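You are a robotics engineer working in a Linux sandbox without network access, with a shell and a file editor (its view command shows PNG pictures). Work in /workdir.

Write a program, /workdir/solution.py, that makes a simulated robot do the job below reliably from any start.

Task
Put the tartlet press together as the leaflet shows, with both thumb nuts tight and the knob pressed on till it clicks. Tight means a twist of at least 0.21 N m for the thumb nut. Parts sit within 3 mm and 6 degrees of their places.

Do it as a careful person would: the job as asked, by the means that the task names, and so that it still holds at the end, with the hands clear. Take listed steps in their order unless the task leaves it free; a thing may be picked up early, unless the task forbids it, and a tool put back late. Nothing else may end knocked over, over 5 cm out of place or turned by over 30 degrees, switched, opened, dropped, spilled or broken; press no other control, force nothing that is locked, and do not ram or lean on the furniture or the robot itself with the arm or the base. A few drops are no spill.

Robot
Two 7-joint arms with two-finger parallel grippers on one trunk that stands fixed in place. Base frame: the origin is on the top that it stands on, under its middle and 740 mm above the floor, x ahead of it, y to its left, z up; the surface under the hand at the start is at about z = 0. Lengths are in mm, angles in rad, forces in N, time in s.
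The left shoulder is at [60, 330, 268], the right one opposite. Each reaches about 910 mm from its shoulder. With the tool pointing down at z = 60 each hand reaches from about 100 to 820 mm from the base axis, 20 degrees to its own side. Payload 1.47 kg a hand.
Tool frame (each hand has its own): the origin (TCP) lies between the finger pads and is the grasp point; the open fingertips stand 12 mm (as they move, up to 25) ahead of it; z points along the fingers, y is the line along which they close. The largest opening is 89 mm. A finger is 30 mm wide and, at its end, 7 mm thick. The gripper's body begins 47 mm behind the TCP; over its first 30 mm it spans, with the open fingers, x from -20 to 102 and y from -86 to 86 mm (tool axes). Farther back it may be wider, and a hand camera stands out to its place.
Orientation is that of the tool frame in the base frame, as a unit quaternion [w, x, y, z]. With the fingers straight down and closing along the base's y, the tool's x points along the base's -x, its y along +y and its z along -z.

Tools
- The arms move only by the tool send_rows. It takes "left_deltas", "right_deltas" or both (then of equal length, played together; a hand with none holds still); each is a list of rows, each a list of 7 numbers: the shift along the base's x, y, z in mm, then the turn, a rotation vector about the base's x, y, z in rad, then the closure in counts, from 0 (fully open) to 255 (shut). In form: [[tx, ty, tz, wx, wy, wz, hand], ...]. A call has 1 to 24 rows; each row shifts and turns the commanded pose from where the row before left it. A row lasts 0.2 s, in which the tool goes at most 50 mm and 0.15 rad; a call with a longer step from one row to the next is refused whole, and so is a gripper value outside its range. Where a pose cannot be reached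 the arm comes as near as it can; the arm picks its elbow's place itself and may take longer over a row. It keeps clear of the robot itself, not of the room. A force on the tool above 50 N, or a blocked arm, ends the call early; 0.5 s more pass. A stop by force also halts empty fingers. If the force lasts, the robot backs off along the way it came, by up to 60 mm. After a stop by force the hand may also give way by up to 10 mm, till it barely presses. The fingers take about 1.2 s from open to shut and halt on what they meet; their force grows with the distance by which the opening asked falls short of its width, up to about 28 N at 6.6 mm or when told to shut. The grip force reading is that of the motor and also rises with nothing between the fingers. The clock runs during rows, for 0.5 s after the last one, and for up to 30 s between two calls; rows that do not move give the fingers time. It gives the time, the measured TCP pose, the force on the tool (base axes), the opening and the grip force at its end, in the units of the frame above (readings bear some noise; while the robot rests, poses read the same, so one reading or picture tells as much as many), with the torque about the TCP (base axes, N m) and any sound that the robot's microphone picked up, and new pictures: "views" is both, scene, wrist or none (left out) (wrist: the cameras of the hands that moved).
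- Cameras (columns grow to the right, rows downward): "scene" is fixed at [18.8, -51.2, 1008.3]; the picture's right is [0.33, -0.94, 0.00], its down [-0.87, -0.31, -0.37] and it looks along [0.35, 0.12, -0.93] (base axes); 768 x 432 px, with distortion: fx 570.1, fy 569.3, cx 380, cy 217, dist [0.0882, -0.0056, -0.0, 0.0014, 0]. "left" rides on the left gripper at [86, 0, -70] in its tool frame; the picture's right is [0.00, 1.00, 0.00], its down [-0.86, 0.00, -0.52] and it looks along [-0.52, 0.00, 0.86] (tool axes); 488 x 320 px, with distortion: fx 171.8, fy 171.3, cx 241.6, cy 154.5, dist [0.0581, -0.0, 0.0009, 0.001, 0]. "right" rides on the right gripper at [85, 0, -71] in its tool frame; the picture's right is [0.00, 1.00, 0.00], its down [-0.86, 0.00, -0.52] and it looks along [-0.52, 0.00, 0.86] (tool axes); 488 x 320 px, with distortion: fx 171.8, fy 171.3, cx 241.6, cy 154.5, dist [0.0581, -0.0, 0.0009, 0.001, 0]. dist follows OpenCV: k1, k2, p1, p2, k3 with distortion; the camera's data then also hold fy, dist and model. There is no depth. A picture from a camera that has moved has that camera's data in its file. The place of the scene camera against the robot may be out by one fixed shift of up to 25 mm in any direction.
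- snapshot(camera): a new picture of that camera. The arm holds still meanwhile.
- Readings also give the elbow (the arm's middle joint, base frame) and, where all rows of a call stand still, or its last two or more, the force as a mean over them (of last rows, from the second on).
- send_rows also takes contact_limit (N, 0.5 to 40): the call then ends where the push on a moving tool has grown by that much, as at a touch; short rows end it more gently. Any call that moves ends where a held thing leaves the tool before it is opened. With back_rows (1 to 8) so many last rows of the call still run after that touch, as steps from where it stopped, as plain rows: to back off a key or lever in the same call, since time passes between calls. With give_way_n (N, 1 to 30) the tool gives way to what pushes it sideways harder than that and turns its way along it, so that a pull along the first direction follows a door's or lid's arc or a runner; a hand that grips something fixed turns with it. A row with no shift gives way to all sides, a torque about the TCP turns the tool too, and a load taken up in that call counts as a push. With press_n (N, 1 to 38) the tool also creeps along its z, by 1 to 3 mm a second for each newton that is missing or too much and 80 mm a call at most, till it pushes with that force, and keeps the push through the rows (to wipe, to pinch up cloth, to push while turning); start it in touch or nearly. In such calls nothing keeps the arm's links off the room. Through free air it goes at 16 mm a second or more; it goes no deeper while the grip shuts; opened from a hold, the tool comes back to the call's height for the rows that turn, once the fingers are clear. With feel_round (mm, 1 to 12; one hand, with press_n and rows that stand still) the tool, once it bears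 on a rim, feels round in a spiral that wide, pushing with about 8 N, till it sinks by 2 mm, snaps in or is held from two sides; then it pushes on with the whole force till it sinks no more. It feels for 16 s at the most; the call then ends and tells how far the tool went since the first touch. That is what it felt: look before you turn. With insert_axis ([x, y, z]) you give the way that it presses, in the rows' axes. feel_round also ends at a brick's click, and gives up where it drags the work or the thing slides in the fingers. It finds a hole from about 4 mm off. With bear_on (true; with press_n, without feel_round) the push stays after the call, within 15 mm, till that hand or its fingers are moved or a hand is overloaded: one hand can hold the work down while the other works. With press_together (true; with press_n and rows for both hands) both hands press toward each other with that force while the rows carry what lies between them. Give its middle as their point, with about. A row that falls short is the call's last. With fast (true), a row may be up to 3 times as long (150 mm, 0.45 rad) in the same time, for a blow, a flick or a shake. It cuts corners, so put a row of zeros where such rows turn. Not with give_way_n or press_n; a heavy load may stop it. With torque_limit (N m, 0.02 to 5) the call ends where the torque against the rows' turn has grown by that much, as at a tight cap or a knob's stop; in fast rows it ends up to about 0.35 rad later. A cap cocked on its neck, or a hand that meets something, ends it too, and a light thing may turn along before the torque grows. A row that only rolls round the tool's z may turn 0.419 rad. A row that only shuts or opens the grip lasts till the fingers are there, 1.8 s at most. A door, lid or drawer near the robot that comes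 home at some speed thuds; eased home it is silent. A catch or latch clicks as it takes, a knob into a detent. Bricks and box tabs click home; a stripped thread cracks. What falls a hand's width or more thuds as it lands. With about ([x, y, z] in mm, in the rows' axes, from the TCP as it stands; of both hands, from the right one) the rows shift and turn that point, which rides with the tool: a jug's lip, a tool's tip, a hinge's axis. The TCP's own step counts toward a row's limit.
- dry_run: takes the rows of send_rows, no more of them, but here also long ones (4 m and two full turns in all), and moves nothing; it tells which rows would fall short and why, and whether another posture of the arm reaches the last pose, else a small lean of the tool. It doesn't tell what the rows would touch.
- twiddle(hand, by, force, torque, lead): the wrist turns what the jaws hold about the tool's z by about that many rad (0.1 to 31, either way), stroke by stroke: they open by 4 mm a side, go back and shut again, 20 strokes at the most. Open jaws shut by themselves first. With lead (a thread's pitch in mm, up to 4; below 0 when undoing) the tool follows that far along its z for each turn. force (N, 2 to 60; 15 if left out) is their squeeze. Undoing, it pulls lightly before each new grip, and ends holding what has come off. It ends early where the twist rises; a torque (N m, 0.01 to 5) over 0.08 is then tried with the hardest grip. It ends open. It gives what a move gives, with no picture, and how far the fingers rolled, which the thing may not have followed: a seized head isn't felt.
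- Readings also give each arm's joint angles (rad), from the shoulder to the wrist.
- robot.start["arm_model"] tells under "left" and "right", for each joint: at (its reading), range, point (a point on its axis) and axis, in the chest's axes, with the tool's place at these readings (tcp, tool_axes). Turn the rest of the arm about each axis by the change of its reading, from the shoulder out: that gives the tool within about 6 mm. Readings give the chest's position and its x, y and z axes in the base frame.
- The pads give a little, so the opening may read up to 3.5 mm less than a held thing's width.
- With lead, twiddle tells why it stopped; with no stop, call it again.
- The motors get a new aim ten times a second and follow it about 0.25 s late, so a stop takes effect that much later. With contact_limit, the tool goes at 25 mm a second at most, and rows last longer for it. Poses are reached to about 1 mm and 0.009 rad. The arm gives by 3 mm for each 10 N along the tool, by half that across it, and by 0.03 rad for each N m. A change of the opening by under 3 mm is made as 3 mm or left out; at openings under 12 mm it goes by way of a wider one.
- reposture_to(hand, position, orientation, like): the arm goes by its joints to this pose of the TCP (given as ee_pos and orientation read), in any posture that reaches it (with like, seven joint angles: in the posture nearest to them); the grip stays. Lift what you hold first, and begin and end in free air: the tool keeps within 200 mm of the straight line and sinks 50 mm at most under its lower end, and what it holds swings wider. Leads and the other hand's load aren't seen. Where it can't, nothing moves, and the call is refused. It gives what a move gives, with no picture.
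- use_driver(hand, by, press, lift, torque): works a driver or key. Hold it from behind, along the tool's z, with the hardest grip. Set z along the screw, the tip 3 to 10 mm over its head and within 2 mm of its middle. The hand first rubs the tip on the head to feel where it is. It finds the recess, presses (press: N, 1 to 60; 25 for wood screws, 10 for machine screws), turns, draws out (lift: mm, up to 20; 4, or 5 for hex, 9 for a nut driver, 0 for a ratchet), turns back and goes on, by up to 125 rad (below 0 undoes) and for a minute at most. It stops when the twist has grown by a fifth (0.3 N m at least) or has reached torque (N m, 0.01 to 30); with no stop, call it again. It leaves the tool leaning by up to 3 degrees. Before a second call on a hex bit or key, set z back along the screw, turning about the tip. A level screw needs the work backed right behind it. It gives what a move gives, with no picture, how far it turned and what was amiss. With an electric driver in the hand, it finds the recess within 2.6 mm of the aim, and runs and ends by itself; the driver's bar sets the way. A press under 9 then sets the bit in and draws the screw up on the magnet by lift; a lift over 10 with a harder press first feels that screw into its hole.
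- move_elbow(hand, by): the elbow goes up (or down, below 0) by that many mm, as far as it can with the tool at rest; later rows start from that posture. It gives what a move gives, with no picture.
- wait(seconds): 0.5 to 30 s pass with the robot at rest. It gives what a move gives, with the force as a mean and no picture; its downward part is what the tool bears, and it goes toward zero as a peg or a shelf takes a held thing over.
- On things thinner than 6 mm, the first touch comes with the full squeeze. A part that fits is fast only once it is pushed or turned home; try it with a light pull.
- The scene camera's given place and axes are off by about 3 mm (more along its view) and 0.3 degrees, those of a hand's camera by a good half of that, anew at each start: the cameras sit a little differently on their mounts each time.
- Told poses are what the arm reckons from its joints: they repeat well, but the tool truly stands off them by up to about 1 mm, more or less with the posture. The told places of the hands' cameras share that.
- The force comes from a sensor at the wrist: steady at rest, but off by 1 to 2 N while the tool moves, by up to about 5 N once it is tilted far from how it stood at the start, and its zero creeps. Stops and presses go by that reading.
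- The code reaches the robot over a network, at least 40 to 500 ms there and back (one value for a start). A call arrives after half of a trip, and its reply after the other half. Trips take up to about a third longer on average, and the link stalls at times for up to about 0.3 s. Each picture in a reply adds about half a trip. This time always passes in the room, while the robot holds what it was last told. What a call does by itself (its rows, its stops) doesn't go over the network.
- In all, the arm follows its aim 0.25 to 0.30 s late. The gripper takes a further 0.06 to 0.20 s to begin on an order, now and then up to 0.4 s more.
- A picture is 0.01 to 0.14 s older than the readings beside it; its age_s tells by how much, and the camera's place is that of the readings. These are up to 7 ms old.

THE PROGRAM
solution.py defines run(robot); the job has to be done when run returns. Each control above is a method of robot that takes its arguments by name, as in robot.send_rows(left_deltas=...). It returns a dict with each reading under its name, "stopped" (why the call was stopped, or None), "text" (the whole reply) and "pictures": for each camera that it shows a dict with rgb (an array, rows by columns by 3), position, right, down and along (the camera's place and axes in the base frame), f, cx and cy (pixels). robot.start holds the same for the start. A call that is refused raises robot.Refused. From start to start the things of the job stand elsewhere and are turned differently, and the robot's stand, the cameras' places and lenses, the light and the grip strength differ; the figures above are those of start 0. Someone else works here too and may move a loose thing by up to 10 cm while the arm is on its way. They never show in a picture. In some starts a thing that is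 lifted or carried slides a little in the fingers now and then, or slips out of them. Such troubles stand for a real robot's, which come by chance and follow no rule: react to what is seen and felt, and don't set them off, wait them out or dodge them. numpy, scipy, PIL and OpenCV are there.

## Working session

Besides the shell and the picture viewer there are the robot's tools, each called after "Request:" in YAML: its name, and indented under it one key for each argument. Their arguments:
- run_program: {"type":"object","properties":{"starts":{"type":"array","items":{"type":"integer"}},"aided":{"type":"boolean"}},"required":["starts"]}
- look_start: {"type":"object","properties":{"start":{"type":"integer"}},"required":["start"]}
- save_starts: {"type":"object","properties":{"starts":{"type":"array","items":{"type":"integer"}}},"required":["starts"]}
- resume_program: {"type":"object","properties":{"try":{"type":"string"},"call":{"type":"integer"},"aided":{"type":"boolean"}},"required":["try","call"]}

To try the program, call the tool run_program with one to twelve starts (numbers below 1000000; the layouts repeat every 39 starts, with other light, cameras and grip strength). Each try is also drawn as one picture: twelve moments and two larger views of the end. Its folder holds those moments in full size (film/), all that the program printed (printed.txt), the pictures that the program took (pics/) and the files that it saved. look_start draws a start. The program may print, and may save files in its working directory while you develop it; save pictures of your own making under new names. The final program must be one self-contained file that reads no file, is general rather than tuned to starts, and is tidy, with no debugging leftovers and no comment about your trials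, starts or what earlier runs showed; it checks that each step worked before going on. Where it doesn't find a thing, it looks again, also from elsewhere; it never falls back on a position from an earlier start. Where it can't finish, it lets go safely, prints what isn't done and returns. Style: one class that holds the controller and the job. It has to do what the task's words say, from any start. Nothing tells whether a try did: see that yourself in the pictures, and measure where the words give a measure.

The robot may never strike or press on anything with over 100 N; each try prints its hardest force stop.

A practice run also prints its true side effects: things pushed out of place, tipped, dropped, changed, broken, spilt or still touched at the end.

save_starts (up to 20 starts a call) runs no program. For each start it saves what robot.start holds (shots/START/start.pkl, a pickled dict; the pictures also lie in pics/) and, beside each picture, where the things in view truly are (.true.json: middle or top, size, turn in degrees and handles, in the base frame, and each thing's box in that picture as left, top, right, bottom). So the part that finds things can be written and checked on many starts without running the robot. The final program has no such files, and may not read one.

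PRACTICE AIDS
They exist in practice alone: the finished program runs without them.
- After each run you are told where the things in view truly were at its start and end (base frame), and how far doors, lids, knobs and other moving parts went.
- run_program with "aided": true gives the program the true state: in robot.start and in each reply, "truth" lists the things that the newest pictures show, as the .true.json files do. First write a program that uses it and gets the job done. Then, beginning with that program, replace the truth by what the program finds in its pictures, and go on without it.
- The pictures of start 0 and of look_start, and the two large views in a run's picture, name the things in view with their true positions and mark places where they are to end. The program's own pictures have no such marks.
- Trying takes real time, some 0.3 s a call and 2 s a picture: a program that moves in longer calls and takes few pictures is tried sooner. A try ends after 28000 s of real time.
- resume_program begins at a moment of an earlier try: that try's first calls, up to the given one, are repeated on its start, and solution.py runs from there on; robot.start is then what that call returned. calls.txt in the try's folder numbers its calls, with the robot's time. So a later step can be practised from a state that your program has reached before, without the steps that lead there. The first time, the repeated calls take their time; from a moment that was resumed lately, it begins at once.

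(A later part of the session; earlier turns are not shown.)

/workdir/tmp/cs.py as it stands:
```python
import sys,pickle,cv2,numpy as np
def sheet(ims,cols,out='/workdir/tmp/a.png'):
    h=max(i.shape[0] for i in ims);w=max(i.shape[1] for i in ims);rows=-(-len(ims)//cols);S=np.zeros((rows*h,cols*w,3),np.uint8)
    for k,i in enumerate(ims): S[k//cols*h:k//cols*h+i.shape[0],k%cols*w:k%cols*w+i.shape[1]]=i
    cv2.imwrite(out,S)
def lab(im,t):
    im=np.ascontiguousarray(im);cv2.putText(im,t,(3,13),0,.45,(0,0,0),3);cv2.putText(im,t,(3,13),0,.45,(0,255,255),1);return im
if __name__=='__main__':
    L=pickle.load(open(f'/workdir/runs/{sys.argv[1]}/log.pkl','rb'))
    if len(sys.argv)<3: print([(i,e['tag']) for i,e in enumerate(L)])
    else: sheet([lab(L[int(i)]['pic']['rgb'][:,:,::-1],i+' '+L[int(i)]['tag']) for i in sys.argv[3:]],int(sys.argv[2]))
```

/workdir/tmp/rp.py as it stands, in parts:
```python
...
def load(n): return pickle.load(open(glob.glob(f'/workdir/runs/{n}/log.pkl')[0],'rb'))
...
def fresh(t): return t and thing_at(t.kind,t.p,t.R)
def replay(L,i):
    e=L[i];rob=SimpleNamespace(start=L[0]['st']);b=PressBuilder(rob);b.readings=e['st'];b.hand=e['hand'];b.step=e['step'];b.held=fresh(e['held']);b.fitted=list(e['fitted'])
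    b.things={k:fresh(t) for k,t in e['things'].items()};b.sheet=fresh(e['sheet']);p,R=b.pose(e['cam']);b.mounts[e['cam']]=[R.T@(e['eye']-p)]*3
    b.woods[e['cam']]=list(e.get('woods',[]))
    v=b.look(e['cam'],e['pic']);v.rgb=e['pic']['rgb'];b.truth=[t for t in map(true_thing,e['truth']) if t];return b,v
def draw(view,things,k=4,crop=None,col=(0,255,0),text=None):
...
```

Request:
run_program:
  starts: [128,152,167,169,170,173,174,176,177,180,190,193]
  aided: true

```text
start 128: the program ran to its end; ended at 996 s after 598 calls; force stops 0; side effects: none; picture: runs/019_start128/film.png
truly, at the start (base frame, mm): tartlet press base middle [471.0, 231.0, 67.0], turned 21.0 degrees; fluted tartlet tin middle [178.0, 252.0, 11.0], turned -147.0 degrees; press punch middle [590.0, 363.0, 58.0], turned -82.0 degrees; spacer sleeve middle [428.0, 538.0, 52.0], turned -169.0 degrees; spacer sleeve middle [349.0, 523.0, 52.0], turned -169.0 degrees; press bridge middle [162.0, 41.0, 8.0], turned -13.0 degrees; guide bush middle [44.0, 136.0, 12.0], turned -25.0 degrees; stop ring middle [-81.0, -13.0, 5.0], turned -152.0 degrees; thumb nut middle [214.0, 183.0, 7.0], turned -79.0 degrees; thumb nut middle [360.0, 87.0, 7.0], turned 27.0 degrees; palm knob middle [85.0, -74.0, 18.0], turned 115.0 degrees; peg rack middle [388.0, 530.0, 17.0], turned -169.0 degrees; leaflet middle [614.0, 73.0, 133.0], turned -131.0 degrees
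truly, at the end (base frame, mm): tartlet press base middle [471.0, 231.0, 67.0], turned 21.0 degrees; press die middle [470.0, 231.0, 33.0], turned 163.0 degrees; fluted tartlet tin middle [471.0, 231.0, 44.0], turned -161.0 degrees; press punch middle [471.0, 232.0, 93.0], turned -82.0 degrees; spacer sleeve middle [413.0, 209.0, 61.0], turned 83.0 degrees; press bridge middle [470.0, 231.0, 109.0], turned 21.0 degrees; guide bush middle [471.0, 231.0, 117.0], turned 34.0 degrees; stop ring middle [471.0, 231.0, 134.0], turned 58.0 degrees; thumb nut middle [413.0, 209.0, 124.0], turned -104.0 degrees; thumb nut middle [528.0, 254.0, 124.0], turned 108.0 degrees; palm knob middle [471.0, 232.0, 157.0], turned -170.0 degrees

start 152: the program ran to its end; ended at 984 s after 608 calls; force stops 0; side effects: none; picture: runs/019_start152/film.png
truly, at the start (base frame, mm): tartlet press base middle [320.0, 173.0, 67.0], turned -133.0 degrees; press die middle [514.0, 200.0, 12.0], turned 60.0 degrees; fluted tartlet tin middle [599.0, 279.0, 11.0], turned -179.0 degrees; press punch middle [209.0, 431.0, 58.0], turned 115.0 degrees; spacer sleeve middle [566.0, 454.0, 52.0], turned -117.0 degrees; spacer sleeve middle [530.0, 383.0, 52.0], turned -117.0 degrees; press bridge middle [279.0, -225.0, 8.0], turned 62.0 degrees; guide bush middle [346.0, 34.0, 12.0], turned -8.0 degrees; thumb nut middle [282.0, -25.0, 7.0], turned 92.0 degrees; thumb nut middle [397.0, 307.0, 7.0], turned 107.0 degrees; palm knob middle [122.0, 72.0, 18.0], turned 45.0 degrees; leaflet middle [602.0, 11.0, 133.0], turned -141.0 degrees; peg rack middle [548.0, 418.0, 17.0], turned -117.0 degrees
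truly, at the end (base frame, mm): tartlet press base middle [320.0, 174.0, 67.0], turned -133.0 degrees; press die middle [321.0, 174.0, 33.0], turned -51.0 degrees; fluted tartlet tin middle [321.0, 173.0, 44.0], turned 121.0 degrees; press punch middle [321.0, 173.0, 93.0], turned -98.0 degrees; spacer sleeve middle [279.0, 128.0, 61.0], turned -122.0 degrees; spacer sleeve middle [362.0, 219.0, 61.0], turned -151.0 degrees; press bridge middle [321.0, 173.0, 109.0], turned 47.0 degrees; guide bush middle [321.0, 173.0, 117.0], turned 37.0 degrees; stop ring middle [321.0, 173.0, 134.0], turned 27.0 degrees; thumb nut middle [362.0, 219.0, 124.0], turned 80.0 degrees; thumb nut middle [278.0, 128.0, 124.0], turned 22.0 degrees; palm knob middle [321.0, 173.0, 157.0], turned 60.0 degrees
die: the part slipped out of the fingers
nut 1: the nut 1 is not where it was

start 167: the program ran to its end; ended at 909 s after 593 calls; force stops 0; side effects: none; picture: runs/019_start167/film.png
truly, at the start (base frame, mm): tartlet press base middle [471.0, 232.0, 67.0], turned 21.0 degrees; press die middle [237.0, 415.0, 12.0], turned 88.0 degrees; fluted tartlet tin middle [177.0, 252.0, 11.0], turned -147.0 degrees; press punch middle [590.0, 363.0, 58.0], turned -82.0 degrees; spacer sleeve middle [427.0, 539.0, 52.0], turned -169.0 degrees; spacer sleeve middle [349.0, 523.0, 52.0], turned -169.0 degrees; press bridge middle [162.0, 41.0, 8.0], turned -13.0 degrees; guide bush middle [44.0, 136.0, 12.0], turned -25.0 degrees; thumb nut middle [214.0, 183.0, 7.0], turned -79.0 degrees; thumb nut middle [360.0, 87.0, 7.0], turned 27.0 degrees; palm knob middle [85.0, -74.0, 18.0], turned 115.0 degrees; leaflet middle [614.0, 73.0, 133.0], turned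 -131.0 degrees; peg rack middle [388.0, 531.0, 17.0], turned -169.0 degrees
truly, at the end (base frame, mm): tartlet press base middle [471.0, 232.0, 67.0], turned 21.0 degrees; press die middle [471.0, 232.0, 33.0], turned 147.0 degrees; fluted tartlet tin middle [471.0, 232.0, 44.0], turned -162.0 degrees; press punch middle [471.0, 232.0, 93.0], turned -127.0 degrees; spacer sleeve middle [413.0, 209.0, 61.0], turned -170.0 degrees; spacer sleeve middle [528.0, 254.0, 61.0], turned 158.0 degrees; press bridge middle [471.0, 232.0, 109.0], turned 21.0 degrees; guide bush middle [471.0, 232.0, 117.0], turned -38.0 degrees; stop ring middle [471.0, 232.0, 134.0], turned -177.0 degrees; thumb nut middle [413.0, 209.0, 124.0], turned -137.0 degrees; thumb nut middle [528.0, 254.0, 124.0], turned -138.0 degrees; palm knob middle [471.0, 232.0, 157.0], turned -156.0 degrees

start 169: the program ran to its end; ended at 758 s after 471 calls; force stops 0; side effects: none; picture: runs/019_start169/film.png
truly, at the start (base frame, mm): tartlet press base middle [409.0, -213.0, 67.0], turned 46.0 degrees; press die middle [283.0, 95.0, 12.0], turned 179.0 degrees; fluted tartlet tin middle [429.0, 106.0, 11.0], turned -140.0 degrees; press punch middle [422.0, 233.0, 58.0], turned 29.0 degrees; spacer sleeve middle [111.0, 175.0, 52.0], turned -72.0 degrees; spacer sleeve middle [135.0, 98.0, 52.0], turned -72.0 degrees; press bridge middle [148.0, -244.0, 8.0], turned 98.0 degrees; guide bush middle [306.0, -420.0, 12.0], turned -66.0 degrees; stop ring middle [245.0, -497.0, 5.0], turned 61.0 degrees; thumb nut middle [239.0, -252.0, 7.0], turned 147.0 degrees; thumb nut middle [287.0, -22.0, 7.0], turned -94.0 degrees; palm knob middle [180.0, -383.0, 18.0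], turned 122.0 degrees; leaflet middle [601.0, 139.0, 133.0], turned -94.0 degrees
truly, at the end (base frame, mm): tartlet press base middle [409.0, -213.0, 67.0], turned 45.0 degrees; press die middle [409.0, -213.0, 33.0], turned 119.0 degrees; fluted tartlet tin middle [410.0, -213.0, 44.0], turned 86.0 degrees; press punch middle [410.0, -213.0, 93.0], turned -46.0 degrees; spacer sleeve middle [366.0, -257.0, 61.0], turned -162.0 degrees; spacer sleeve middle [453.0, -168.0, 61.0], turned -146.0 degrees; press bridge middle [410.0, -212.0, 109.0], turned 45.0 degrees; guide bush middle [410.0, -213.0, 117.0], turned -53.0 degrees; stop ring middle [410.0, -213.0, 134.0], turned 60.0 degrees; thumb nut middle [453.0, -168.0, 124.0], turned 123.0 degrees; thumb nut middle [366.0, -257.0, 124.0], turned -163.0 degrees

start 170: the program ran to its end; ended at 778 s after 522 calls; force stops 0; side effects: none; picture: runs/019_start170/film.png
truly, at the start (base frame, mm): tartlet press base middle [328.0, 213.0, 67.0], turned -85.0 degrees; press die middle [438.0, 415.0, 12.0], turned -43.0 degrees; fluted tartlet tin middle [198.0, 94.0, 11.0], turned -67.0 degrees; press punch middle [458.0, 323.0, 58.0], turned 7.0 degrees; spacer sleeve middle [290.0, 470.0, 52.0], turned -94.0 degrees; spacer sleeve middle [285.0, 390.0, 52.0], turned -94.0 degrees; press bridge middle [326.0, -35.0, 8.0], turned -52.0 degrees; guide bush middle [252.0, -188.0, 12.0], turned -101.0 degrees; stop ring middle [105.0, -60.0, 5.0], turned -96.0 degrees; thumb nut middle [340.0, -168.0, 7.0], turned 108.0 degrees; thumb nut middle [373.0, -274.0, 7.0], turned -76.0 degrees; palm knob middle [568.0, 44.0, 18.0], turned -154.0 degrees; leaflet middle [638.0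, 341.0, 133.0], turned -86.0 degrees; peg rack middle [288.0, 430.0, 17.0], turned -94.0 degrees
truly, at the end (base frame, mm): tartlet press base middle [328.0, 213.0, 67.0], turned -85.0 degrees; press die middle [328.0, 213.0, 33.0], turned -148.0 degrees; fluted tartlet tin middle [328.0, 213.0, 44.0], turned 6.0 degrees; press punch middle [328.0, 213.0, 93.0], turned 37.0 degrees; spacer sleeve middle [324.0, 274.0, 61.0], turned -76.0 degrees; spacer sleeve middle [334.0, 152.0, 61.0], turned -87.0 degrees; press bridge middle [328.0, 213.0, 109.0], turned -85.0 degrees; guide bush middle [329.0, 214.0, 117.0], turned -85.0 degrees; stop ring middle [329.0, 213.0, 134.0], turned -45.0 degrees; thumb nut middle [323.0, 275.0, 124.0], turned 152.0 degrees; thumb nut middle [333.0, 151.0, 124.0], turned 5.0 degrees; palm knob middle [328.0, 213.0, 157.0], turned -124.0 degrees
sleeve 2: the part slipped out of the fingers
bridge: the part slipped out of the fingers
bridge: the part slipped out of the fingers

start 173: the program ran to its end; ended at 714 s after 505 calls; force stops 0; side effects: none; picture: runs/019_start173/film.png
truly, at the start (base frame, mm): tartlet press base middle [367.0, 96.0, 67.0], turned -32.0 degrees; press die middle [377.0, 331.0, 12.0], turned 128.0 degrees; fluted tartlet tin middle [167.0, 170.0, 11.0], turned -112.0 degrees; press punch middle [275.0, 457.0, 58.0], turned -8.0 degrees; spacer sleeve middle [192.0, 348.0, 52.0], turned -112.0 degrees; spacer sleeve middle [162.0, 274.0, 52.0], turned -112.0 degrees; press bridge middle [347.0, -165.0, 8.0], turned 98.0 degrees; guide bush middle [234.0, -75.0, 12.0], turned 71.0 degrees; stop ring middle [202.0, 64.0, 5.0], turned 174.0 degrees; thumb nut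 middle [205.0, 1.0, 7.0], turned -77.0 degrees; thumb nut middle [108.0, -68.0, 7.0], turned -88.0 degrees; palm knob middle [274.0, -164.0, 18.0], turned -63.0 degrees; leaflet middle [613.0, 167.0, 133.0], turned -96.0 degrees; peg rack middle [177.0, 311.0, 17.0], turned -112.0 degrees
truly, at the end (base frame, mm): tartlet press base middle [367.0, 96.0, 67.0], turned -32.0 degrees; press die middle [367.0, 95.0, 33.0], turned 80.0 degrees; fluted tartlet tin middle [367.0, 96.0, 44.0], turned -167.0 degrees; press punch middle [367.0, 97.0, 93.0], turned -22.0 degrees; spacer sleeve middle [419.0, 64.0, 61.0], turned 92.0 degrees; spacer sleeve middle [314.0, 129.0, 61.0], turned -10.0 degrees; press bridge middle [367.0, 97.0, 109.0], turned 148.0 degrees; guide bush middle [367.0, 97.0, 117.0], turned 74.0 degrees; stop ring middle [367.0, 97.0, 134.0], turned -109.0 degrees; thumb nut middle [314.0, 129.0, 124.0], turned 80.0 degrees; thumb nut middle [419.0, 64.0, 124.0], turned -56.0 degrees; palm knob middle [367.0, 97.0, 157.0], turned -4.0 degrees
bush: the bush has moved

start 174: the program ran to its end; ended at 601 s after 330 calls; force stops 0; side effects: none; picture: runs/019_start174/film.png
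truly, at the start (base frame, mm): tartlet press base middle [144.0, 160.0, 67.0], turned -88.0 degrees; press die middle [292.0, 240.0, 12.0], turned 4.0 degrees; fluted tartlet tin middle [428.0, 529.0, 11.0], turned 149.0 degrees; press punch middle [362.0, 121.0, 58.0], turned -41.0 degrees; spacer sleeve middle [298.0, 552.0, 52.0], turned -118.0 degrees; press bridge middle [368.0, -18.0, 8.0], turned -126.0 degrees; guide bush middle [281.0, 112.0, 12.0], turned 103.0 degrees; stop ring middle [217.0, 27.0, 5.0], turned 71.0 degrees; thumb nut middle [394.0, 236.0, 7.0], turned -130.0 degrees; thumb nut middle [366.0, 379.0, 7.0], turned -66.0 degrees; palm knob middle [183.0, -154.0, 18.0], turned -33.0 degrees; leaflet middle [604.0, 328.0, 133.0], turned -94.0 degrees; peg rack middle [279.0, 517.0, 17.0], turned -118.0 degrees
truly, at the end (base frame, mm): tartlet press base middle [144.0, 160.0, 67.0], turned -88.0 degrees; press die middle [409.0, 229.0, 20.0], turned 144.0 degrees; fluted tartlet tin middle [428.0, 529.0, 11.0], turned 149.0 degrees; press punch middle [362.0, 121.0, 58.0], turned -41.0 degrees; spacer sleeve middle [298.0, 552.0, 52.0], turned -118.0 degrees; spacer sleeve middle [260.0, 481.0, 52.0], turned -118.0 degrees; press bridge middle [368.0, -18.0, 8.0], turned -126.0 degrees; guide bush middle [281.0, 112.0, 12.0], turned 103.0 degrees; stop ring middle [217.0, 27.0, 5.0], turned 71.0 degrees; thumb nut middle [396.0, 239.0, 7.0], turned -130.0 degrees; thumb nut middle [366.0, 379.0, 7.0], turned -66.0 degrees; palm knob middle [183.0, -154.0, 18.0], turned -33.0 degrees
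die: the part slipped out of the fingers
die: the die is not where it was
die: the die is not where it was
die: the die is not where it was
die: the die is not where it was
die: the die is not where it was
die: the die is not where it was
die: the die is not where it was
die: the die is not where it was
die: the die is not where it was
die: the die is not where it was
die: the die is not where it was
die: the die is not where it was
Stopped: the die could not be fitted. Not done: die, tin, punch, sleeve 1, sleeve 2, bridge, nut 1, nut 2, bush, ring, knob.

start 176: the program ran to its end; ended at 897 s after 577 calls; force stops 0; side effects: none; picture: runs/019_start176/film.png
truly, at the start (base frame, mm): tartlet press base middle [338.0, 256.0, 67.0], turned 77.0 degrees; press die middle [334.0, 75.0, 12.0], turned 44.0 degrees; fluted tartlet tin middle [187.0, 332.0, 11.0], turned -12.0 degrees; press punch middle [350.0, 414.0, 58.0], turned 4.0 degrees; press bridge middle [176.0, -151.0, 8.0], turned -92.0 degrees; guide bush middle [61.0, 122.0, 12.0], turned -22.0 degrees; stop ring middle [264.0, 89.0, 5.0], turned -94.0 degrees; thumb nut middle [216.0, 152.0, 7.0], turned 48.0 degrees; thumb nut middle [182.0, 212.0, 7.0], turned -34.0 degrees; palm knob middle [202.0, 92.0, 18.0], turned -83.0 degrees; leaflet middle [544.0, 320.0, 133.0], turned -89.0 degrees; peg rack middle [170.0, 527.0, 17.0], turned -117.0 degrees
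truly, at the end (base frame, mm): tartlet press base middle [338.0, 256.0, 67.0], turned 77.0 degrees; press die middle [338.0, 257.0, 33.0], turned 14.0 degrees; fluted tartlet tin middle [339.0, 257.0, 44.0], turned 168.0 degrees; press punch middle [339.0, 256.0, 93.0], turned -37.0 degrees; spacer sleeve middle [325.0, 196.0, 61.0], turned 153.0 degrees; spacer sleeve middle [353.0, 316.0, 61.0], turned 78.0 degrees; press bridge middle [338.0, 256.0, 109.0], turned -103.0 degrees; guide bush middle [339.0, 256.0, 117.0], turned 168.0 degrees; stop ring middle [339.0, 256.0, 134.0], turned -62.0 degrees; thumb nut middle [324.0, 196.0, 124.0], turned 22.0 degrees; thumb nut middle [352.0, 317.0, 124.0], turned -144.0 degrees; palm knob middle [339.0, 256.0, 157.0], turned -38.0 degrees
bush: the part slipped out of the fingers

start 177: the program ran to its end; ended at 457 s after 341 calls; force stops 0; side effects: none; picture: runs/019_start177/film.png
truly, at the start (base frame, mm): tartlet press base middle [237.0, 281.0, 67.0], turned 175.0 degrees; press die middle [211.0, 487.0, 12.0], turned -60.0 degrees; fluted tartlet tin middle [-53.0, 581.0, 11.0], turned -164.0 degrees; press punch middle [308.0, 533.0, 58.0], turned 108.0 degrees; press bridge middle [195.0, 18.0, 8.0], turned -79.0 degrees; guide bush middle [406.0, 98.0, 12.0], turned -108.0 degrees; stop ring middle [225.0, -111.0, 5.0], turned -105.0 degrees; thumb nut middle [279.0, 165.0, 7.0], turned 176.0 degrees; thumb nut middle [96.0, 113.0, 7.0], turned 154.0 degrees; palm knob middle [35.0, 119.0, 18.0], turned 71.0 degrees; leaflet middle [504.0, 438.0, 133.0], turned -87.0 degrees; peg rack middle [168.0, 628.0, 17.0], turned -80.0 degrees
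truly, at the end (base frame, mm): tartlet press base middle [279.0, 264.0, 67.0], turned 174.0 degrees; press die middle [280.0, 263.0, 33.0], turned -37.0 degrees; fluted tartlet tin middle [280.0, 264.0, 44.0], turned -46.0 degrees; press punch middle [332.0, 334.0, 25.0], turned 5.0 degrees; spacer sleeve middle [175.0, 588.0, 52.0], turned -80.0 degrees; press bridge middle [195.0, 18.0, 8.0], turned -79.0 degrees; guide bush middle [406.0, 98.0, 12.0], turned -108.0 degrees; stop ring middle [225.0, -111.0, 5.0], turned -105.0 degrees; thumb nut middle [279.0, 165.0, 7.0], turned 176.0 degrees; thumb nut middle [96.0, 113.0, 7.0], turned 154.0 degrees; palm knob middle [35.0, 119.0, 18.0], turned 71.0 degrees
die: the die has moved
punch: the part slipped out of the fingers
punch: the fingers met something on their way down
punch: the fingers met something on their way down
punch: the fingers met something on their way down
punch: the fingers met something on their way down
punch: the fingers met something on their way down
punch: the fingers met something on their way down
punch: the fingers met something on their way down
punch: the fingers met something on their way down
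punch: the fingers met something on their way down
punch: the fingers met something on their way down
punch: the fingers met something on their way down
punch: the fingers met something on their way down
Stopped: the punch could not be fitted. Not done: punch, sleeve 1, sleeve 2, bridge, nut 1, nut 2, bush, ring, knob.

start 180: the program ran to its end; ended at 735 s after 528 calls; force stops 0; side effects: none; picture: runs/019_start180/film.png
truly, at the start (base frame, mm): tartlet press base middle [295.0, 369.0, 67.0], turned 175.0 degrees; press die middle [17.0, 552.0, 12.0], turned -158.0 degrees; fluted tartlet tin middle [174.0, 181.0, 11.0], turned 67.0 degrees; press punch middle [399.0, 549.0, 58.0], turned 94.0 degrees; spacer sleeve middle [273.0, 596.0, 52.0], turned -89.0 degrees; spacer sleeve middle [275.0, 516.0, 52.0], turned -89.0 degrees; press bridge middle [437.0, 102.0, 8.0], turned 113.0 degrees; guide bush middle [258.0, 135.0, 12.0], turned 75.0 degrees; stop ring middle [276.0, 216.0, 5.0], turned 141.0 degrees; thumb nut middle [279.0, 6.0, 7.0], turned 85.0 degrees; palm knob middle [185.0, 59.0, 18.0], turned -167.0 degrees; leaflet middle [571.0, 449.0, 133.0], turned -94.0 degrees; peg rack middle [274.0, 556.0, 17.0], turned -89.0 degrees
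truly, at the end (base frame, mm): tartlet press base middle [295.0, 369.0, 67.0], turned 175.0 degrees; press die middle [295.0, 368.0, 33.0], turned 81.0 degrees; fluted tartlet tin middle [295.0, 369.0, 44.0], turned 99.0 degrees; press punch middle [295.0, 369.0, 93.0], turned -26.0 degrees; spacer sleeve middle [234.0, 374.0, 61.0], turned -4.0 degrees; spacer sleeve middle [357.0, 363.0, 61.0], turned -84.0 degrees; press bridge middle [296.0, 368.0, 109.0], turned 175.0 degrees; guide bush middle [296.0, 368.0, 117.0], turned 166.0 degrees; stop ring middle [296.0, 368.0, 134.0], turned -164.0 degrees; thumb nut middle [234.0, 374.0, 124.0], turned 17.0 degrees; thumb nut middle [357.0, 363.0, 124.0], turned -136.0 degrees; palm knob middle [295.0, 369.0, 157.0], turned -77.0 degrees
nut 2: the part slipped out of the fingers

start 190: the program ran to its end; ended at 752 s after 460 calls; force stops 0; side effects: none; picture: runs/019_start190/film.png
truly, at the start (base frame, mm): tartlet press base middle [392.0, 235.0, 67.0], turned -25.0 degrees; press die middle [208.0, 363.0, 12.0], turned 35.0 degrees; fluted tartlet tin middle [144.0, 208.0, 11.0], turned 69.0 degrees; press punch middle [292.0, 73.0, 58.0], turned 138.0 degrees; spacer sleeve middle [359.0, 514.0, 52.0], turned -91.0 degrees; spacer sleeve middle [358.0, 434.0, 52.0], turned -91.0 degrees; press bridge middle [438.0, -191.0, 8.0], turned -166.0 degrees; guide bush middle [262.0, -195.0, 12.0], turned 98.0 degrees; stop ring middle [320.0, -55.0, 5.0], turned -32.0 degrees; thumb nut middle [391.0, 37.0, 7.0], turned -91.0 degrees; thumb nut middle [101.0, 41.0, 7.0], turned 154.0 degrees; palm knob middle [201.0, -116.0, 18.0], turned 142.0 degrees; leaflet middle [628.0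, 220.0, 133.0], turned -88.0 degrees; peg rack middle [359.0, 474.0, 17.0], turned -91.0 degrees
truly, at the end (base frame, mm): tartlet press base middle [392.0, 235.0, 67.0], turned -25.0 degrees; press die middle [392.0, 236.0, 33.0], turned 81.0 degrees; fluted tartlet tin middle [393.0, 236.0, 44.0], turned 10.0 degrees; press punch middle [394.0, 235.0, 93.0], turned 123.0 degrees; spacer sleeve middle [336.0, 261.0, 61.0], turned -150.0 degrees; spacer sleeve middle [448.0, 210.0, 61.0], turned -151.0 degrees; press bridge middle [393.0, 236.0, 109.0], turned 155.0 degrees; guide bush middle [393.0, 236.0, 117.0], turned 111.0 degrees; stop ring middle [393.0, 235.0, 134.0], turned -3.0 degrees; thumb nut middle [336.0, 262.0, 124.0], turned -143.0 degrees; thumb nut middle [449.0, 209.0, 124.0], turned 66.0 degrees; palm knob middle [394.0, 235.0, 157.0], turned -128.0 degrees

start 193: the program ran to its end; ended at 710 s after 484 calls; force stops 0; side effects: none; picture: runs/019_start193/film.png
truly, at the start (base frame, mm): tartlet press base middle [382.0, 222.0, 67.0], turned -4.0 degrees; press die middle [365.0, 77.0, 12.0], turned 59.0 degrees; fluted tartlet tin middle [363.0, 410.0, 11.0], turned -127.0 degrees; press punch middle [368.0, 524.0, 58.0], turned -32.0 degrees; press bridge middle [423.0, -43.0, 8.0], turned 5.0 degrees; guide bush middle [238.0, 228.0, 12.0], turned 19.0 degrees; stop ring middle [258.0, -243.0, 5.0], turned 137.0 degrees; thumb nut middle [158.0, -109.0, 7.0], turned -77.0 degrees; thumb nut middle [233.0, 96.0, 7.0], turned -48.0 degrees; palm knob middle [153.0, 77.0, 18.0], turned 40.0 degrees; leaflet middle [636.0, 343.0, 133.0], turned -88.0 degrees; peg rack middle [181.0, 495.0, 17.0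], turned -77.0 degrees
truly, at the end (base frame, mm): tartlet press base middle [382.0, 222.0, 67.0], turned -4.0 degrees; press die middle [382.0, 223.0, 33.0], turned 30.0 degrees; fluted tartlet tin middle [383.0, 223.0, 44.0], turned -157.0 degrees; press punch middle [383.0, 222.0, 93.0], turned -77.0 degrees; spacer sleeve middle [319.0, 226.0, 61.0], turned -121.0 degrees; press bridge middle [382.0, 222.0, 109.0], turned -4.0 degrees; guide bush middle [383.0, 222.0, 117.0], turned -26.0 degrees; stop ring middle [383.0, 222.0, 134.0], turned 151.0 degrees; thumb nut middle [320.0, 226.0, 124.0], turned 17.0 degrees; thumb nut middle [444.0, 218.0, 124.0], turned 17.0 degrees; palm knob middle [383.0, 222.0, 157.0], turned 70.0 degrees
```

```bash
cd /workdir && python tmp/sm.py '019*' | cut -c1-260; echo; head -60 runs/019_start174/notes.txt | cut -c1-220
```

```text
019_start128 [158|43] SURVEY views 22 sheet (([-1.,  0.]), -1) missing []  max err 3.7 False
019_start152 [103|34] SURVEY views 19 sheet (([2., 0.]), 0) missing []  max err 1.8 False
019_start167 [131|40] SURVEY views 23 sheet (([-1.,  2.]), -1) missing []  max err 3.1 False
019_start169 [39|12] SURVEY views 9 sheet (([-0.,  0.]), 0) missing []  max err 4.4 False
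019_start170 [43|13] SURVEY views 10 sheet (([0., 0.]), 0) missing []  max err 4.2 False
019_start173 [36|12] SURVEY views 9 sheet (([-1., -1.]), 0) missing []  max err 2.7 False
019_start174 [113|39] SURVEY views 20 sheet (([2., 1.]), 0) missing []  max err 3.0 False
019_start176 [40|11] SURVEY views 9 sheet (([-1., -1.]), 0) missing []  max err 4.3 False
019_start177 [122|46] SURVEY views 23 sheet (([ 0., -1.]), 0) missing []  max err 5.3 False
019_start180 [26|9] SURVEY views 8 sheet (([-1., -0.]), 0) missing []  max err 2.6 False
019_start190 [31|9] SURVEY views 8 sheet (([ 0., -1.]), 0) missing []  max err 2.6 False
019_start193 [85|25] SURVEY views 15 sheet (([-0.,  1.]), -1) missing []  max err 2.5 False
die 11 median 0.7 worst [(1.3, 'start152', '27'), (1.0, 'start180', '10'), (1.0, 'start193', '17')]
base 112 median 0.9 worst [(3.1, 'start169', '55'), (2.8, 'start167', '27'), (2.7, 'start152', '47')]
tin 11 median 1.2 worst [(1.9, 'start177', '33'), (1.8, 'start193', '23'), (1.6, 'start190', '16')]
punch 11 median 1.6 worst [(2.1, 'start128', '36'), (2.1, 'start167', '37'), (2.0, 'start180', '22')]
sleeve 21 median 0.9 worst [(1.7, 'start167', '49'), (1.3, 'start180', '34'), (1.1, 'start173', '29')]
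bridge 11 median 1.0 worst [(2.1, 'start170', '60'), (1.8, 'start167', '55'), (1.4, 'start152', '57')]
nut 21 median 0.9 worst [(1.5, 'start173', '58'), (1.4, 'start167', '67'), (1.4, 'start180', '46')]
bush 13 median 1.0 worst [(2.3, 'start176', '65'), (1.3, 'start190', '63'), (1.2, 'start170', '78')]
ring 13 median 0.8 worst [(1.3, 'start169', '65'), (1.2, 'start152', '86'), (1.0, 'start167', '79')]
knob 10 median 1.6 worst [(3.3, 'start167', '93'), (2.9, 'start180', '76'), (2.2, 'start128', '92')]
{('bridge', np.True_): 0.69, ('bush', np.True_): 0.56, ('die', np.True_): 0.66, ('knob', np.True_): 0.74, ('nut', np.True_): 0.49, ('punch', np.True_): 0.74, ('ring', np.True_): 0.63, ('sleeve', np.True_): 0.46, ('tin', np.True_): 0.6}

[0|0] >> look_from_start
[19|5] plan right [255. -75. 360.] yaw 2.06 lean 0.4 rise 0 cost -1.2
[25|7] plan right [490.  20. 360.] yaw 2.06 lean 0.4 rise 0 cost -1.2
[37|10] plan right [140. 129. 360.] yaw 0.58 lean 0.4 rise 0 cost -1.3
[46|13] plan right [356. -81. 340.] yaw 1.97 lean 0.4 rise 0 cost -1.4
[51|15] plan right [296. 115. 340.] yaw 1.47 lean 0.4 rise 0 cost -1.4
[58|18] plan right [304. -57. 340.] yaw -0.53 lean 0.4 rise 0 cost -1.3
[68|21] plan right [261. -80. 340.] yaw 2.38 lean 0.4 rise 0 cost -1.3
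[73|23] plan right [425. -44. 340.] yaw 1.45 lean 0.4 rise 0 cost -1.4
[78|25] plan right [ 620. -291.  340.] yaw 1.04 lean 0.4 rise 0 cost -0.8
[86|27] plan right [ -32. -334.  340.] yaw 0.92 lean 0.4 rise 0 cost -0.1
[95|30] plan right [400. 103. 340.] yaw -0.46 lean 0.4 rise 0 cost -1.3
[101|33] plan right [272.  78. 340.] yaw 1.08 lean 0.4 rise 0 cost -1.4
[108|35] plan right [636. 130. 340.] yaw 0.47 lean 0.4 rise 0 cost -0.3
[112|37] plan right [455. 157. 340.] yaw 0.94 lean 0.4 rise 0 cost -1.3
[113|39] SURVEY views 20 sheet (array([2., 1.]), 0) missing [] errs {'tin': np.float64(2.2), 'nut 1': np.float64(1.7), 'nut 2': np.float64(1.1), 'punch': np.float64(1.3), 'bridge': np.float64(0.2), 'die': np.float64(1.0)
[113|39] >> take die
[118|40] plan right [292. 241.  30.] yaw 0.79 lean 0.0 rise 190 cost 0.2
[120|40]   check #20 die z 220 err [-0.4, -0.1] 
[122|41]   check #21 die z 75 err [0.6, -0.0] 
[128|41]     {'contact_limit': 4} [293.  239.9  30. ] F [ 0.4  0.  -0.1] w 75.8  
[128|41]   check #22 die z 30 err [-0.0, -0.1] 
[136|41]     {} [292.2 239.4 221. ] F [ 0.7  0.1 -0.2] w 22.9 stopped in row 8 (right hand): the held thing left the tool; the commanded pose is now the measured one {'heard': 'thud', 'stopped in row 8 (right hand)': 'th
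[136|41] TROUBLE take the part slipped out of the fingers
[137|41] >> search die
[140|41] plan right [354. 181. 300.] yaw 2.39 lean 0.4 rise 0 cost -1.2
[145|42] plan right [381. 176. 190.] yaw 2.25 lean 0.4 rise 0 cost -1.2
[151|42] posture off left 0.21 [ 0.61 -0.01 -0.22  1.2  -0.03  1.15  2.49] [ 0.398 -0.017 -0.019  1.22  -0.028  1.14   2.485]
[153|42] plan left [510. 260. 190.] yaw 2.25 lean 0.4 rise 0 cost -0.8
[155|43] >> take die
[162|46] plan left [410. 230.  30.] yaw 1.31 lean -0.58 rise 190 cost 23.5
[163|46]   check #26 die z 220 err [-0.5, -4.2] tilt 180/164 
[167|47] NOTE #27 die [409. 225.  24.] -> [405. 222.  24.] err [-3.6, -7.2] tilt 180/164
[167|47]   check #27 die z 74 err [-3.6, -7.2] tilt 180/164 
[170|47] TROUBLE take the die is not where it was
[173|47] >> search die
[176|47] posture off left 0.17 [ 0.06 -0.05  0.09  2.04  0.36  1.43 -0.74] [ 0.227 -0.049 -0.077  2.039  0.349  1.422 -0.735]
[179|47] plan left [464. 162. 300.] yaw -2.82 lean 0.4 rise 0 cost -1.1
[183|47] plan left [450. 274. 190.] yaw -1.45 lean 0.4 rise 0 cost -1.3
[190|48] plan left [309. 212. 190.] yaw 1.35 lean 0.4 rise 0 cost -1.1
[191|50] >> take die
[201|54] plan left [411. 225.  30.] yaw -1.31 lean -0.58 rise 190 cost 22.9
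[203|54]   check #32 die z 220 err [0.2, 4.1] tilt 180/164 
[207|55] TROUBLE take the die is not where it was
[210|55] >> search die
[212|55] plan left [343. 280. 300.] yaw -1.86 lean 0.4 rise 0 cost -1.3
[220|56] plan left [358. 205. 190.] yaw 0.79 lean 0.4 rise 0 cost -1.0
[228|56] plan left [511. 191. 190.] yaw -2.3 lean 0.4 rise 0 cost -0.9
[229|57] >> take die
[237|61] plan left [410. 226.  30.] yaw -1.31 lean -0.58 rise 190 cost 22.9
[239|62]   check #37 die z 220 err [0.3, 4.0] tilt 180/164 
[243|62]   check #38 die z 75 err [0.9, 6.0] tilt 180/164 
[249|62]     {'contact_limit': 4} [410.3 232.3  30.2] F [-0.1  0.  -0.2] w 75.8  
[249|63] TROUBLE take the die is not where it was
[251|63] >> search die
[254|63] plan left [326. 216. 300.] yaw -1.05 lean 0.4 rise 0 cost -0.9
[262|64] plan left [473. 223. 190.] yaw 1.83 lean 0.4 rise 0 cost -0.9
[271|65] plan left [345. 308. 190.] yaw -2.06 lean 0.4 rise 0 cost -1.1
[272|66] >> take die
[282|69] plan left [409. 230.  30.] yaw 1.57 lean -0.58 rise 190 cost 23.3
```

```bash
cd /workdir && grep -n "punch" runs/019_start177/notes.txt | head -5; sed -n 38,100p runs/019_start177/notes.txt | cut -c1-220; cat tmp/rp.py
```

```text
19:[122|46] SURVEY views 23 sheet (array([ 0., -1.]), 0) missing [] errs {'bush': np.float64(0.9), 'bridge': np.float64(2.9), 'nut 1': np.float64(2.1), 'nut 2': np.float64(0.8), 'ring': np.float64(1.3), 'knob': np.float64(1.8), 'base': np.float64(3.4), 'die': np.float64(5.3), 'punch': np.float64(2.2), 'tin': np.float64(2.9), 'sleeve 1': np.float64(1.1), 'sleeve 2': np.float64(1.8), 'rack': np.float64(1.4)}
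53:[233|58] >> take punch
55:[240|60]   check #37 punch z 286 err [-0.4, -0.9] NOT UPDATED
56:[244|61]   check #38 punch z 142 err [0.0, 0.8] 
58:[249|61]   check #39 punch z 97 err [-0.4, 1.1] 
[191|54] HOME #30 die True 0.69 shown 0.8 true [0.3 0.5 0. ]
[191|54] >> take tin
[200|55] plan left [-51. 583.  36.] yaw 1.57 lean 0.0 rise 190 cost 2.4
[201|56]   check #31 tin z 226 err [0.4, 1.2] 
[205|56]   check #32 tin z 81 err [-0.1, 1.9] 
[210|56]     {'contact_limit': 4} [-53.1 582.6  35.9] F [0.4 0.1 0.4] w 71.9  
[210|56]   check #33 tin z 36 err [-0.4, 1.9] 
[217|56] >> fit tin
[222|57] plan left [280. 262.  69.] yaw -2.62 lean 0.01 rise 157 cost 1.9
[222|57]   check #34 base z 226 err [0.6, -1.2] yaw -0.1 
[224|57]   check #35 base z 92 err [0.6, -0.8] yaw 0.0 
[228|57]     {'contact_limit': 4} [279.6 263.2  73.3] F [0.5 0.  0. ] w 53.5  
[230|57]     {'press_n': 6} [280.  263.2  69. ] F [-1.2  0.6  5.9] w 53.5  
[233|58]   check #36 base z 224 err [0.7, -1.2] yaw 0.2 
[233|58] HOME #36 tin True 0.72 shown 1.0 true [0.3 1.2 0. ]
[233|58] >> take punch
[238|60] plan left [308. 532.  97.] yaw -0.79 lean 0.0 rise 190 cost -0.5
[240|60]   check #37 punch z 286 err [-0.4, -0.9] NOT UPDATED
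[244|61]   check #38 punch z 142 err [0.0, 0.8] 
[249|61]     {'contact_limit': 4} [307.7 533.8  97.1] F [0.3 0.2 0.6] w 36.3  
[249|61]   check #39 punch z 97 err [-0.4, 1.1] 
[255|61] >> fit punch
[258|61]     {} [328.4 407.2 296.8] F [ 0.9 -0.3  0.1] w 0.0 stopped (left hand): the held thing left the tool; the commanded pose is now the measured one {'heard': 'thud', 'stopped (left hand)': 'the held thing left the
[258|61] TROUBLE fit the part slipped out of the fingers
[258|61] >> search punch
[264|62] plan left [377. 337. 300.] yaw 2.17 lean 0.4 rise 0 cost -1.3
[269|63] plan left [329. 331. 190.] yaw 2.36 lean 0.4 rise 0 cost -1.1
[278|65] plan left [401. 467. 190.] yaw -1.53 lean 0.4 rise 0 cost -1.2
[279|68] >> take punch
[288|68] plan left [333. 315.  43.] yaw 1.59 lean -0.1 rise 190 cost 21.3
[290|69]   check #43 punch z 233 err [0.2, -0.9] tilt 92/88 
[294|69]   check #44 punch z 88 err [0.9, -1.1] tilt 92/88 
[299|69]     {'contact_limit': 4} [333.4 315.6  46.4] F [0.7 0.1 0.6] w 35.6 stopped in row 9 (left hand): the force on the tool changed by as much as was asked; the commanded pose now li {'stopped in row 9 (left hand)':
[299|69] TROUBLE take the fingers met something on their way down
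[301|69] >> take punch
[303|70] plan left [334. 315.  43.] yaw 1.6 lean -0.1 rise 190 cost 21.5
[304|70]   check #45 punch z 234 err [0.1, -0.6] tilt 92/88 
[308|71]   check #46 punch z 89 err [1.2, -1.0] tilt 92/88 
[313|71]     {'contact_limit': 4} [334.8 314.9  46.5] F [0.4 0.1 0.8] w 35.6 stopped in row 9 (left hand): the force on the tool changed by as much as was asked; the commanded pose now li {'stopped in row 9 (left hand)':
[313|71] TROUBLE take the fingers met something on their way down
[315|71] >> take punch
[316|71] plan left [334. 315.  43.] yaw 1.6 lean -0.1 rise 190 cost 21.5
[317|72]   check #47 punch z 234 err [0.6, -0.7] tilt 92/88 
[321|72]   check #48 punch z 90 err [1.2, -1.1] tilt 92/88 
[326|72]     {'contact_limit': 4} [334.1 315.3  46.3] F [0.5 0.  0.8] w 35.6 stopped in row 10 (left hand): the force on the tool changed by as much as was asked; the commanded pose now l {'stopped in row 10 (left hand)'
[326|72] TROUBLE take the fingers met something on their way down
[327|72] >> take punch
[329|72] plan left [334. 315.  43.] yaw 1.6 lean -0.1 rise 190 cost 21.6
[329|73]   check #49 punch z 233 err [0.5, -0.5] tilt 92/88 
[334|73]   check #50 punch z 88 err [0.9, -1.1] tilt 92/88 
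[338|73]     {'contact_limit': 4} [333.7 316.2  46.3] F [0.4 0.1 0.8] w 35.6 stopped in row 10 (left hand): the force on the tool changed by as much as was asked; the commanded pose now l {'stopped in row 10 (left hand)'
[338|73] TROUBLE take the fingers met something on their way down
[340|73] >> take punch
[342|74] plan left [334. 315.  43.] yaw 1.61 lean -0.1 rise 190 cost 21.7
[342|74]   check #51 punch z 234 err [0.3, -0.7] tilt 92/88 
[348|74]   check #52 punch z 88 err [1.2, -1.1] tilt 92/88 
[354|74]     {'contact_limit': 4} [334.3 314.8  46.5] F [0.2 0.1 1.1] w 36.0 stopped in row 10 (left hand): the force on the tool changed by as much as was asked; the commanded pose now l {'stopped in row 10 (left hand)'
[354|74] TROUBLE take the fingers met something on their way down
[356|74] >> take punch
[357|75] plan left [334. 315.  43.] yaw 1.61 lean -0.1 rise 190 cost 21.6
[358|75]   check #53 punch z 233 err [0.4, -1.1] tilt 92/88 
[362|76]   check #54 punch z 89 err [0.8, -1.1] tilt 92/88 
[368|76]     {'contact_limit': 4} [333.8 314.8  46.6] F [0.3 0.  0.7] w 35.6 stopped in row 10 (left hand): the force on the tool changed by as much as was asked; the commanded pose now l {'stopped in row 10 (left hand)'
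import os;os.environ['OMP_NUM_THREADS']=os.environ['OPENBLAS_NUM_THREADS']='1'
import sys,pickle,glob,time;sys.path[:0]=['/workdir/tmp']
from solm import *
from cs import sheet,lab
np.set_printoptions(suppress=True,precision=2,linewidth=200)
def load(n): return pickle.load(open(glob.glob(f'/workdir/runs/{n}/log.pkl')[0],'rb'))
def logs(pat):
    for f in sorted(glob.glob(f'/workdir/runs/{pat}/log.pkl')): yield f.split('/')[-2],pickle.load(open(f,'rb'))
def fresh(t): return t and thing_at(t.kind,t.p,t.R)
def replay(L,i):
    e=L[i];rob=SimpleNamespace(start=L[0]['st']);b=PressBuilder(rob);b.readings=e['st'];b.hand=e['hand'];b.step=e['step'];b.held=fresh(e['held']);b.fitted=list(e['fitted'])
    b.things={k:fresh(t) for k,t in e['things'].items()};b.sheet=fresh(e['sheet']);p,R=b.pose(e['cam']);b.mounts[e['cam']]=[R.T@(e['eye']-p)]*3
    b.woods[e['cam']]=list(e.get('woods',[]))
    v=b.look(e['cam'],e['pic']);v.rgb=e['pic']['rgb'];b.truth=[t for t in map(true_thing,e['truth']) if t];return b,v
def draw(view,things,k=4,crop=None,col=(0,255,0),text=None):
    im=cv2.resize(view.rgb[:,:,::-1],None,fx=k,fy=k,interpolation=cv2.INTER_CUBIC);Q=[]
    for t in things:
        P=edges_in(view,t)[0];q=(project(view,P)+.5)*k;Q.append(q)
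        for a in q: cv2.circle(im,(int(a[0]),int(a[1])),1,col,-1)
    if crop:
        q=np.vstack(Q) if Q else [];m=((q.min(0)+q.max(0))/2).astype(int) if len(q) else np.array([244*k,160*k]);w=max(crop//2,int(np.ptp(q,axis=0).max()*.7)) if len(q) else crop
        im=cv2.copyMakeBorder(im,w,w,w,w,0)[m[1]:m[1]+2*w,m[0]:m[0]+2*w];im=cv2.resize(im,(2*crop,2*crop),interpolation=cv2.INTER_AREA)
    im=np.ascontiguousarray(im)
    if text: cv2.putText(im,text,(3,13),0,.45,(255,255,0),1)
    return im
```

```bash
cd /workdir && cat > tmp/e19.py <<'E'
from rp import *
ims=[]
for n,idx,name in(('019_start174',(24,25,27,28,30,34),'die'),('019_start177',(41,42,44),'punch')):
    L=load(n)
    for i in idx:
        b,v=replay(L,i);t=b.things.get(name) or L[i+1]['things'][name];t=fresh(t)
        ims.append(draw(v,[t],crop=150,text=f'{n[-3:]} #{i}'))
    print([t for t in L[i]['truth'] if name in t['name']])
cv2.imwrite('tmp/a.png',np.vstack([np.hstack(ims[k:k+3]) for k in(0,3,6)]))
E
python tmp/e19.py; cat tmp/cs.py; cat tmp/ed.py
```

```text
[{'name': 'press die', 'centre': [409.0, 229.0, 20.0], 'size': [58.0, 58.0, 24.0], 'yaw': 144.0, 'tilt': 164, 'foot_top_z': [0.0, 39.0]}]
[{'name': 'press punch', 'centre': [332.0, 334.0, 25.0], 'size': [48.0, 48.0, 117.0], 'yaw': 5.0, 'tilt': 88, 'foot_top_z': [-10.0, 61.0]}]
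import sys,pickle,cv2,numpy as np
def sheet(ims,cols,out='/workdir/tmp/a.png'):
    h=max(i.shape[0] for i in ims);w=max(i.shape[1] for i in ims);rows=-(-len(ims)//cols);S=np.zeros((rows*h,cols*w,3),np.uint8)
    for k,i in enumerate(ims): S[k//cols*h:k//cols*h+i.shape[0],k%cols*w:k%cols*w+i.shape[1]]=i
    cv2.imwrite(out,S)
def lab(im,t):
    im=np.ascontiguousarray(im);cv2.putText(im,t,(3,13),0,.45,(0,0,0),3);cv2.putText(im,t,(3,13),0,.45,(0,255,255),1);return im
if __name__=='__main__':
    L=pickle.load(open(f'/workdir/runs/{sys.argv[1]}/log.pkl','rb'))
    if len(sys.argv)<3: print([(i,e['tag']) for i,e in enumerate(L)])
    else: sheet([lab(L[int(i)]['pic']['rgb'][:,:,::-1],i+' '+L[int(i)]['tag']) for i in sys.argv[3:]],int(sys.argv[2]))
g='dev/geo.py';j='dev/job.py';f='dev/find.py';k='dev/kin.py';se='dev/see.py';pl='dev/plan.py';st='dev/stub.py'
def sub(f,a,b,n=1):
    s=open(f).read();assert s.count(a)>=1,(f,a);assert n==0 or s.count(a)==1,('many',f,a);open(f,'w').write(s.replace(a,b))
```

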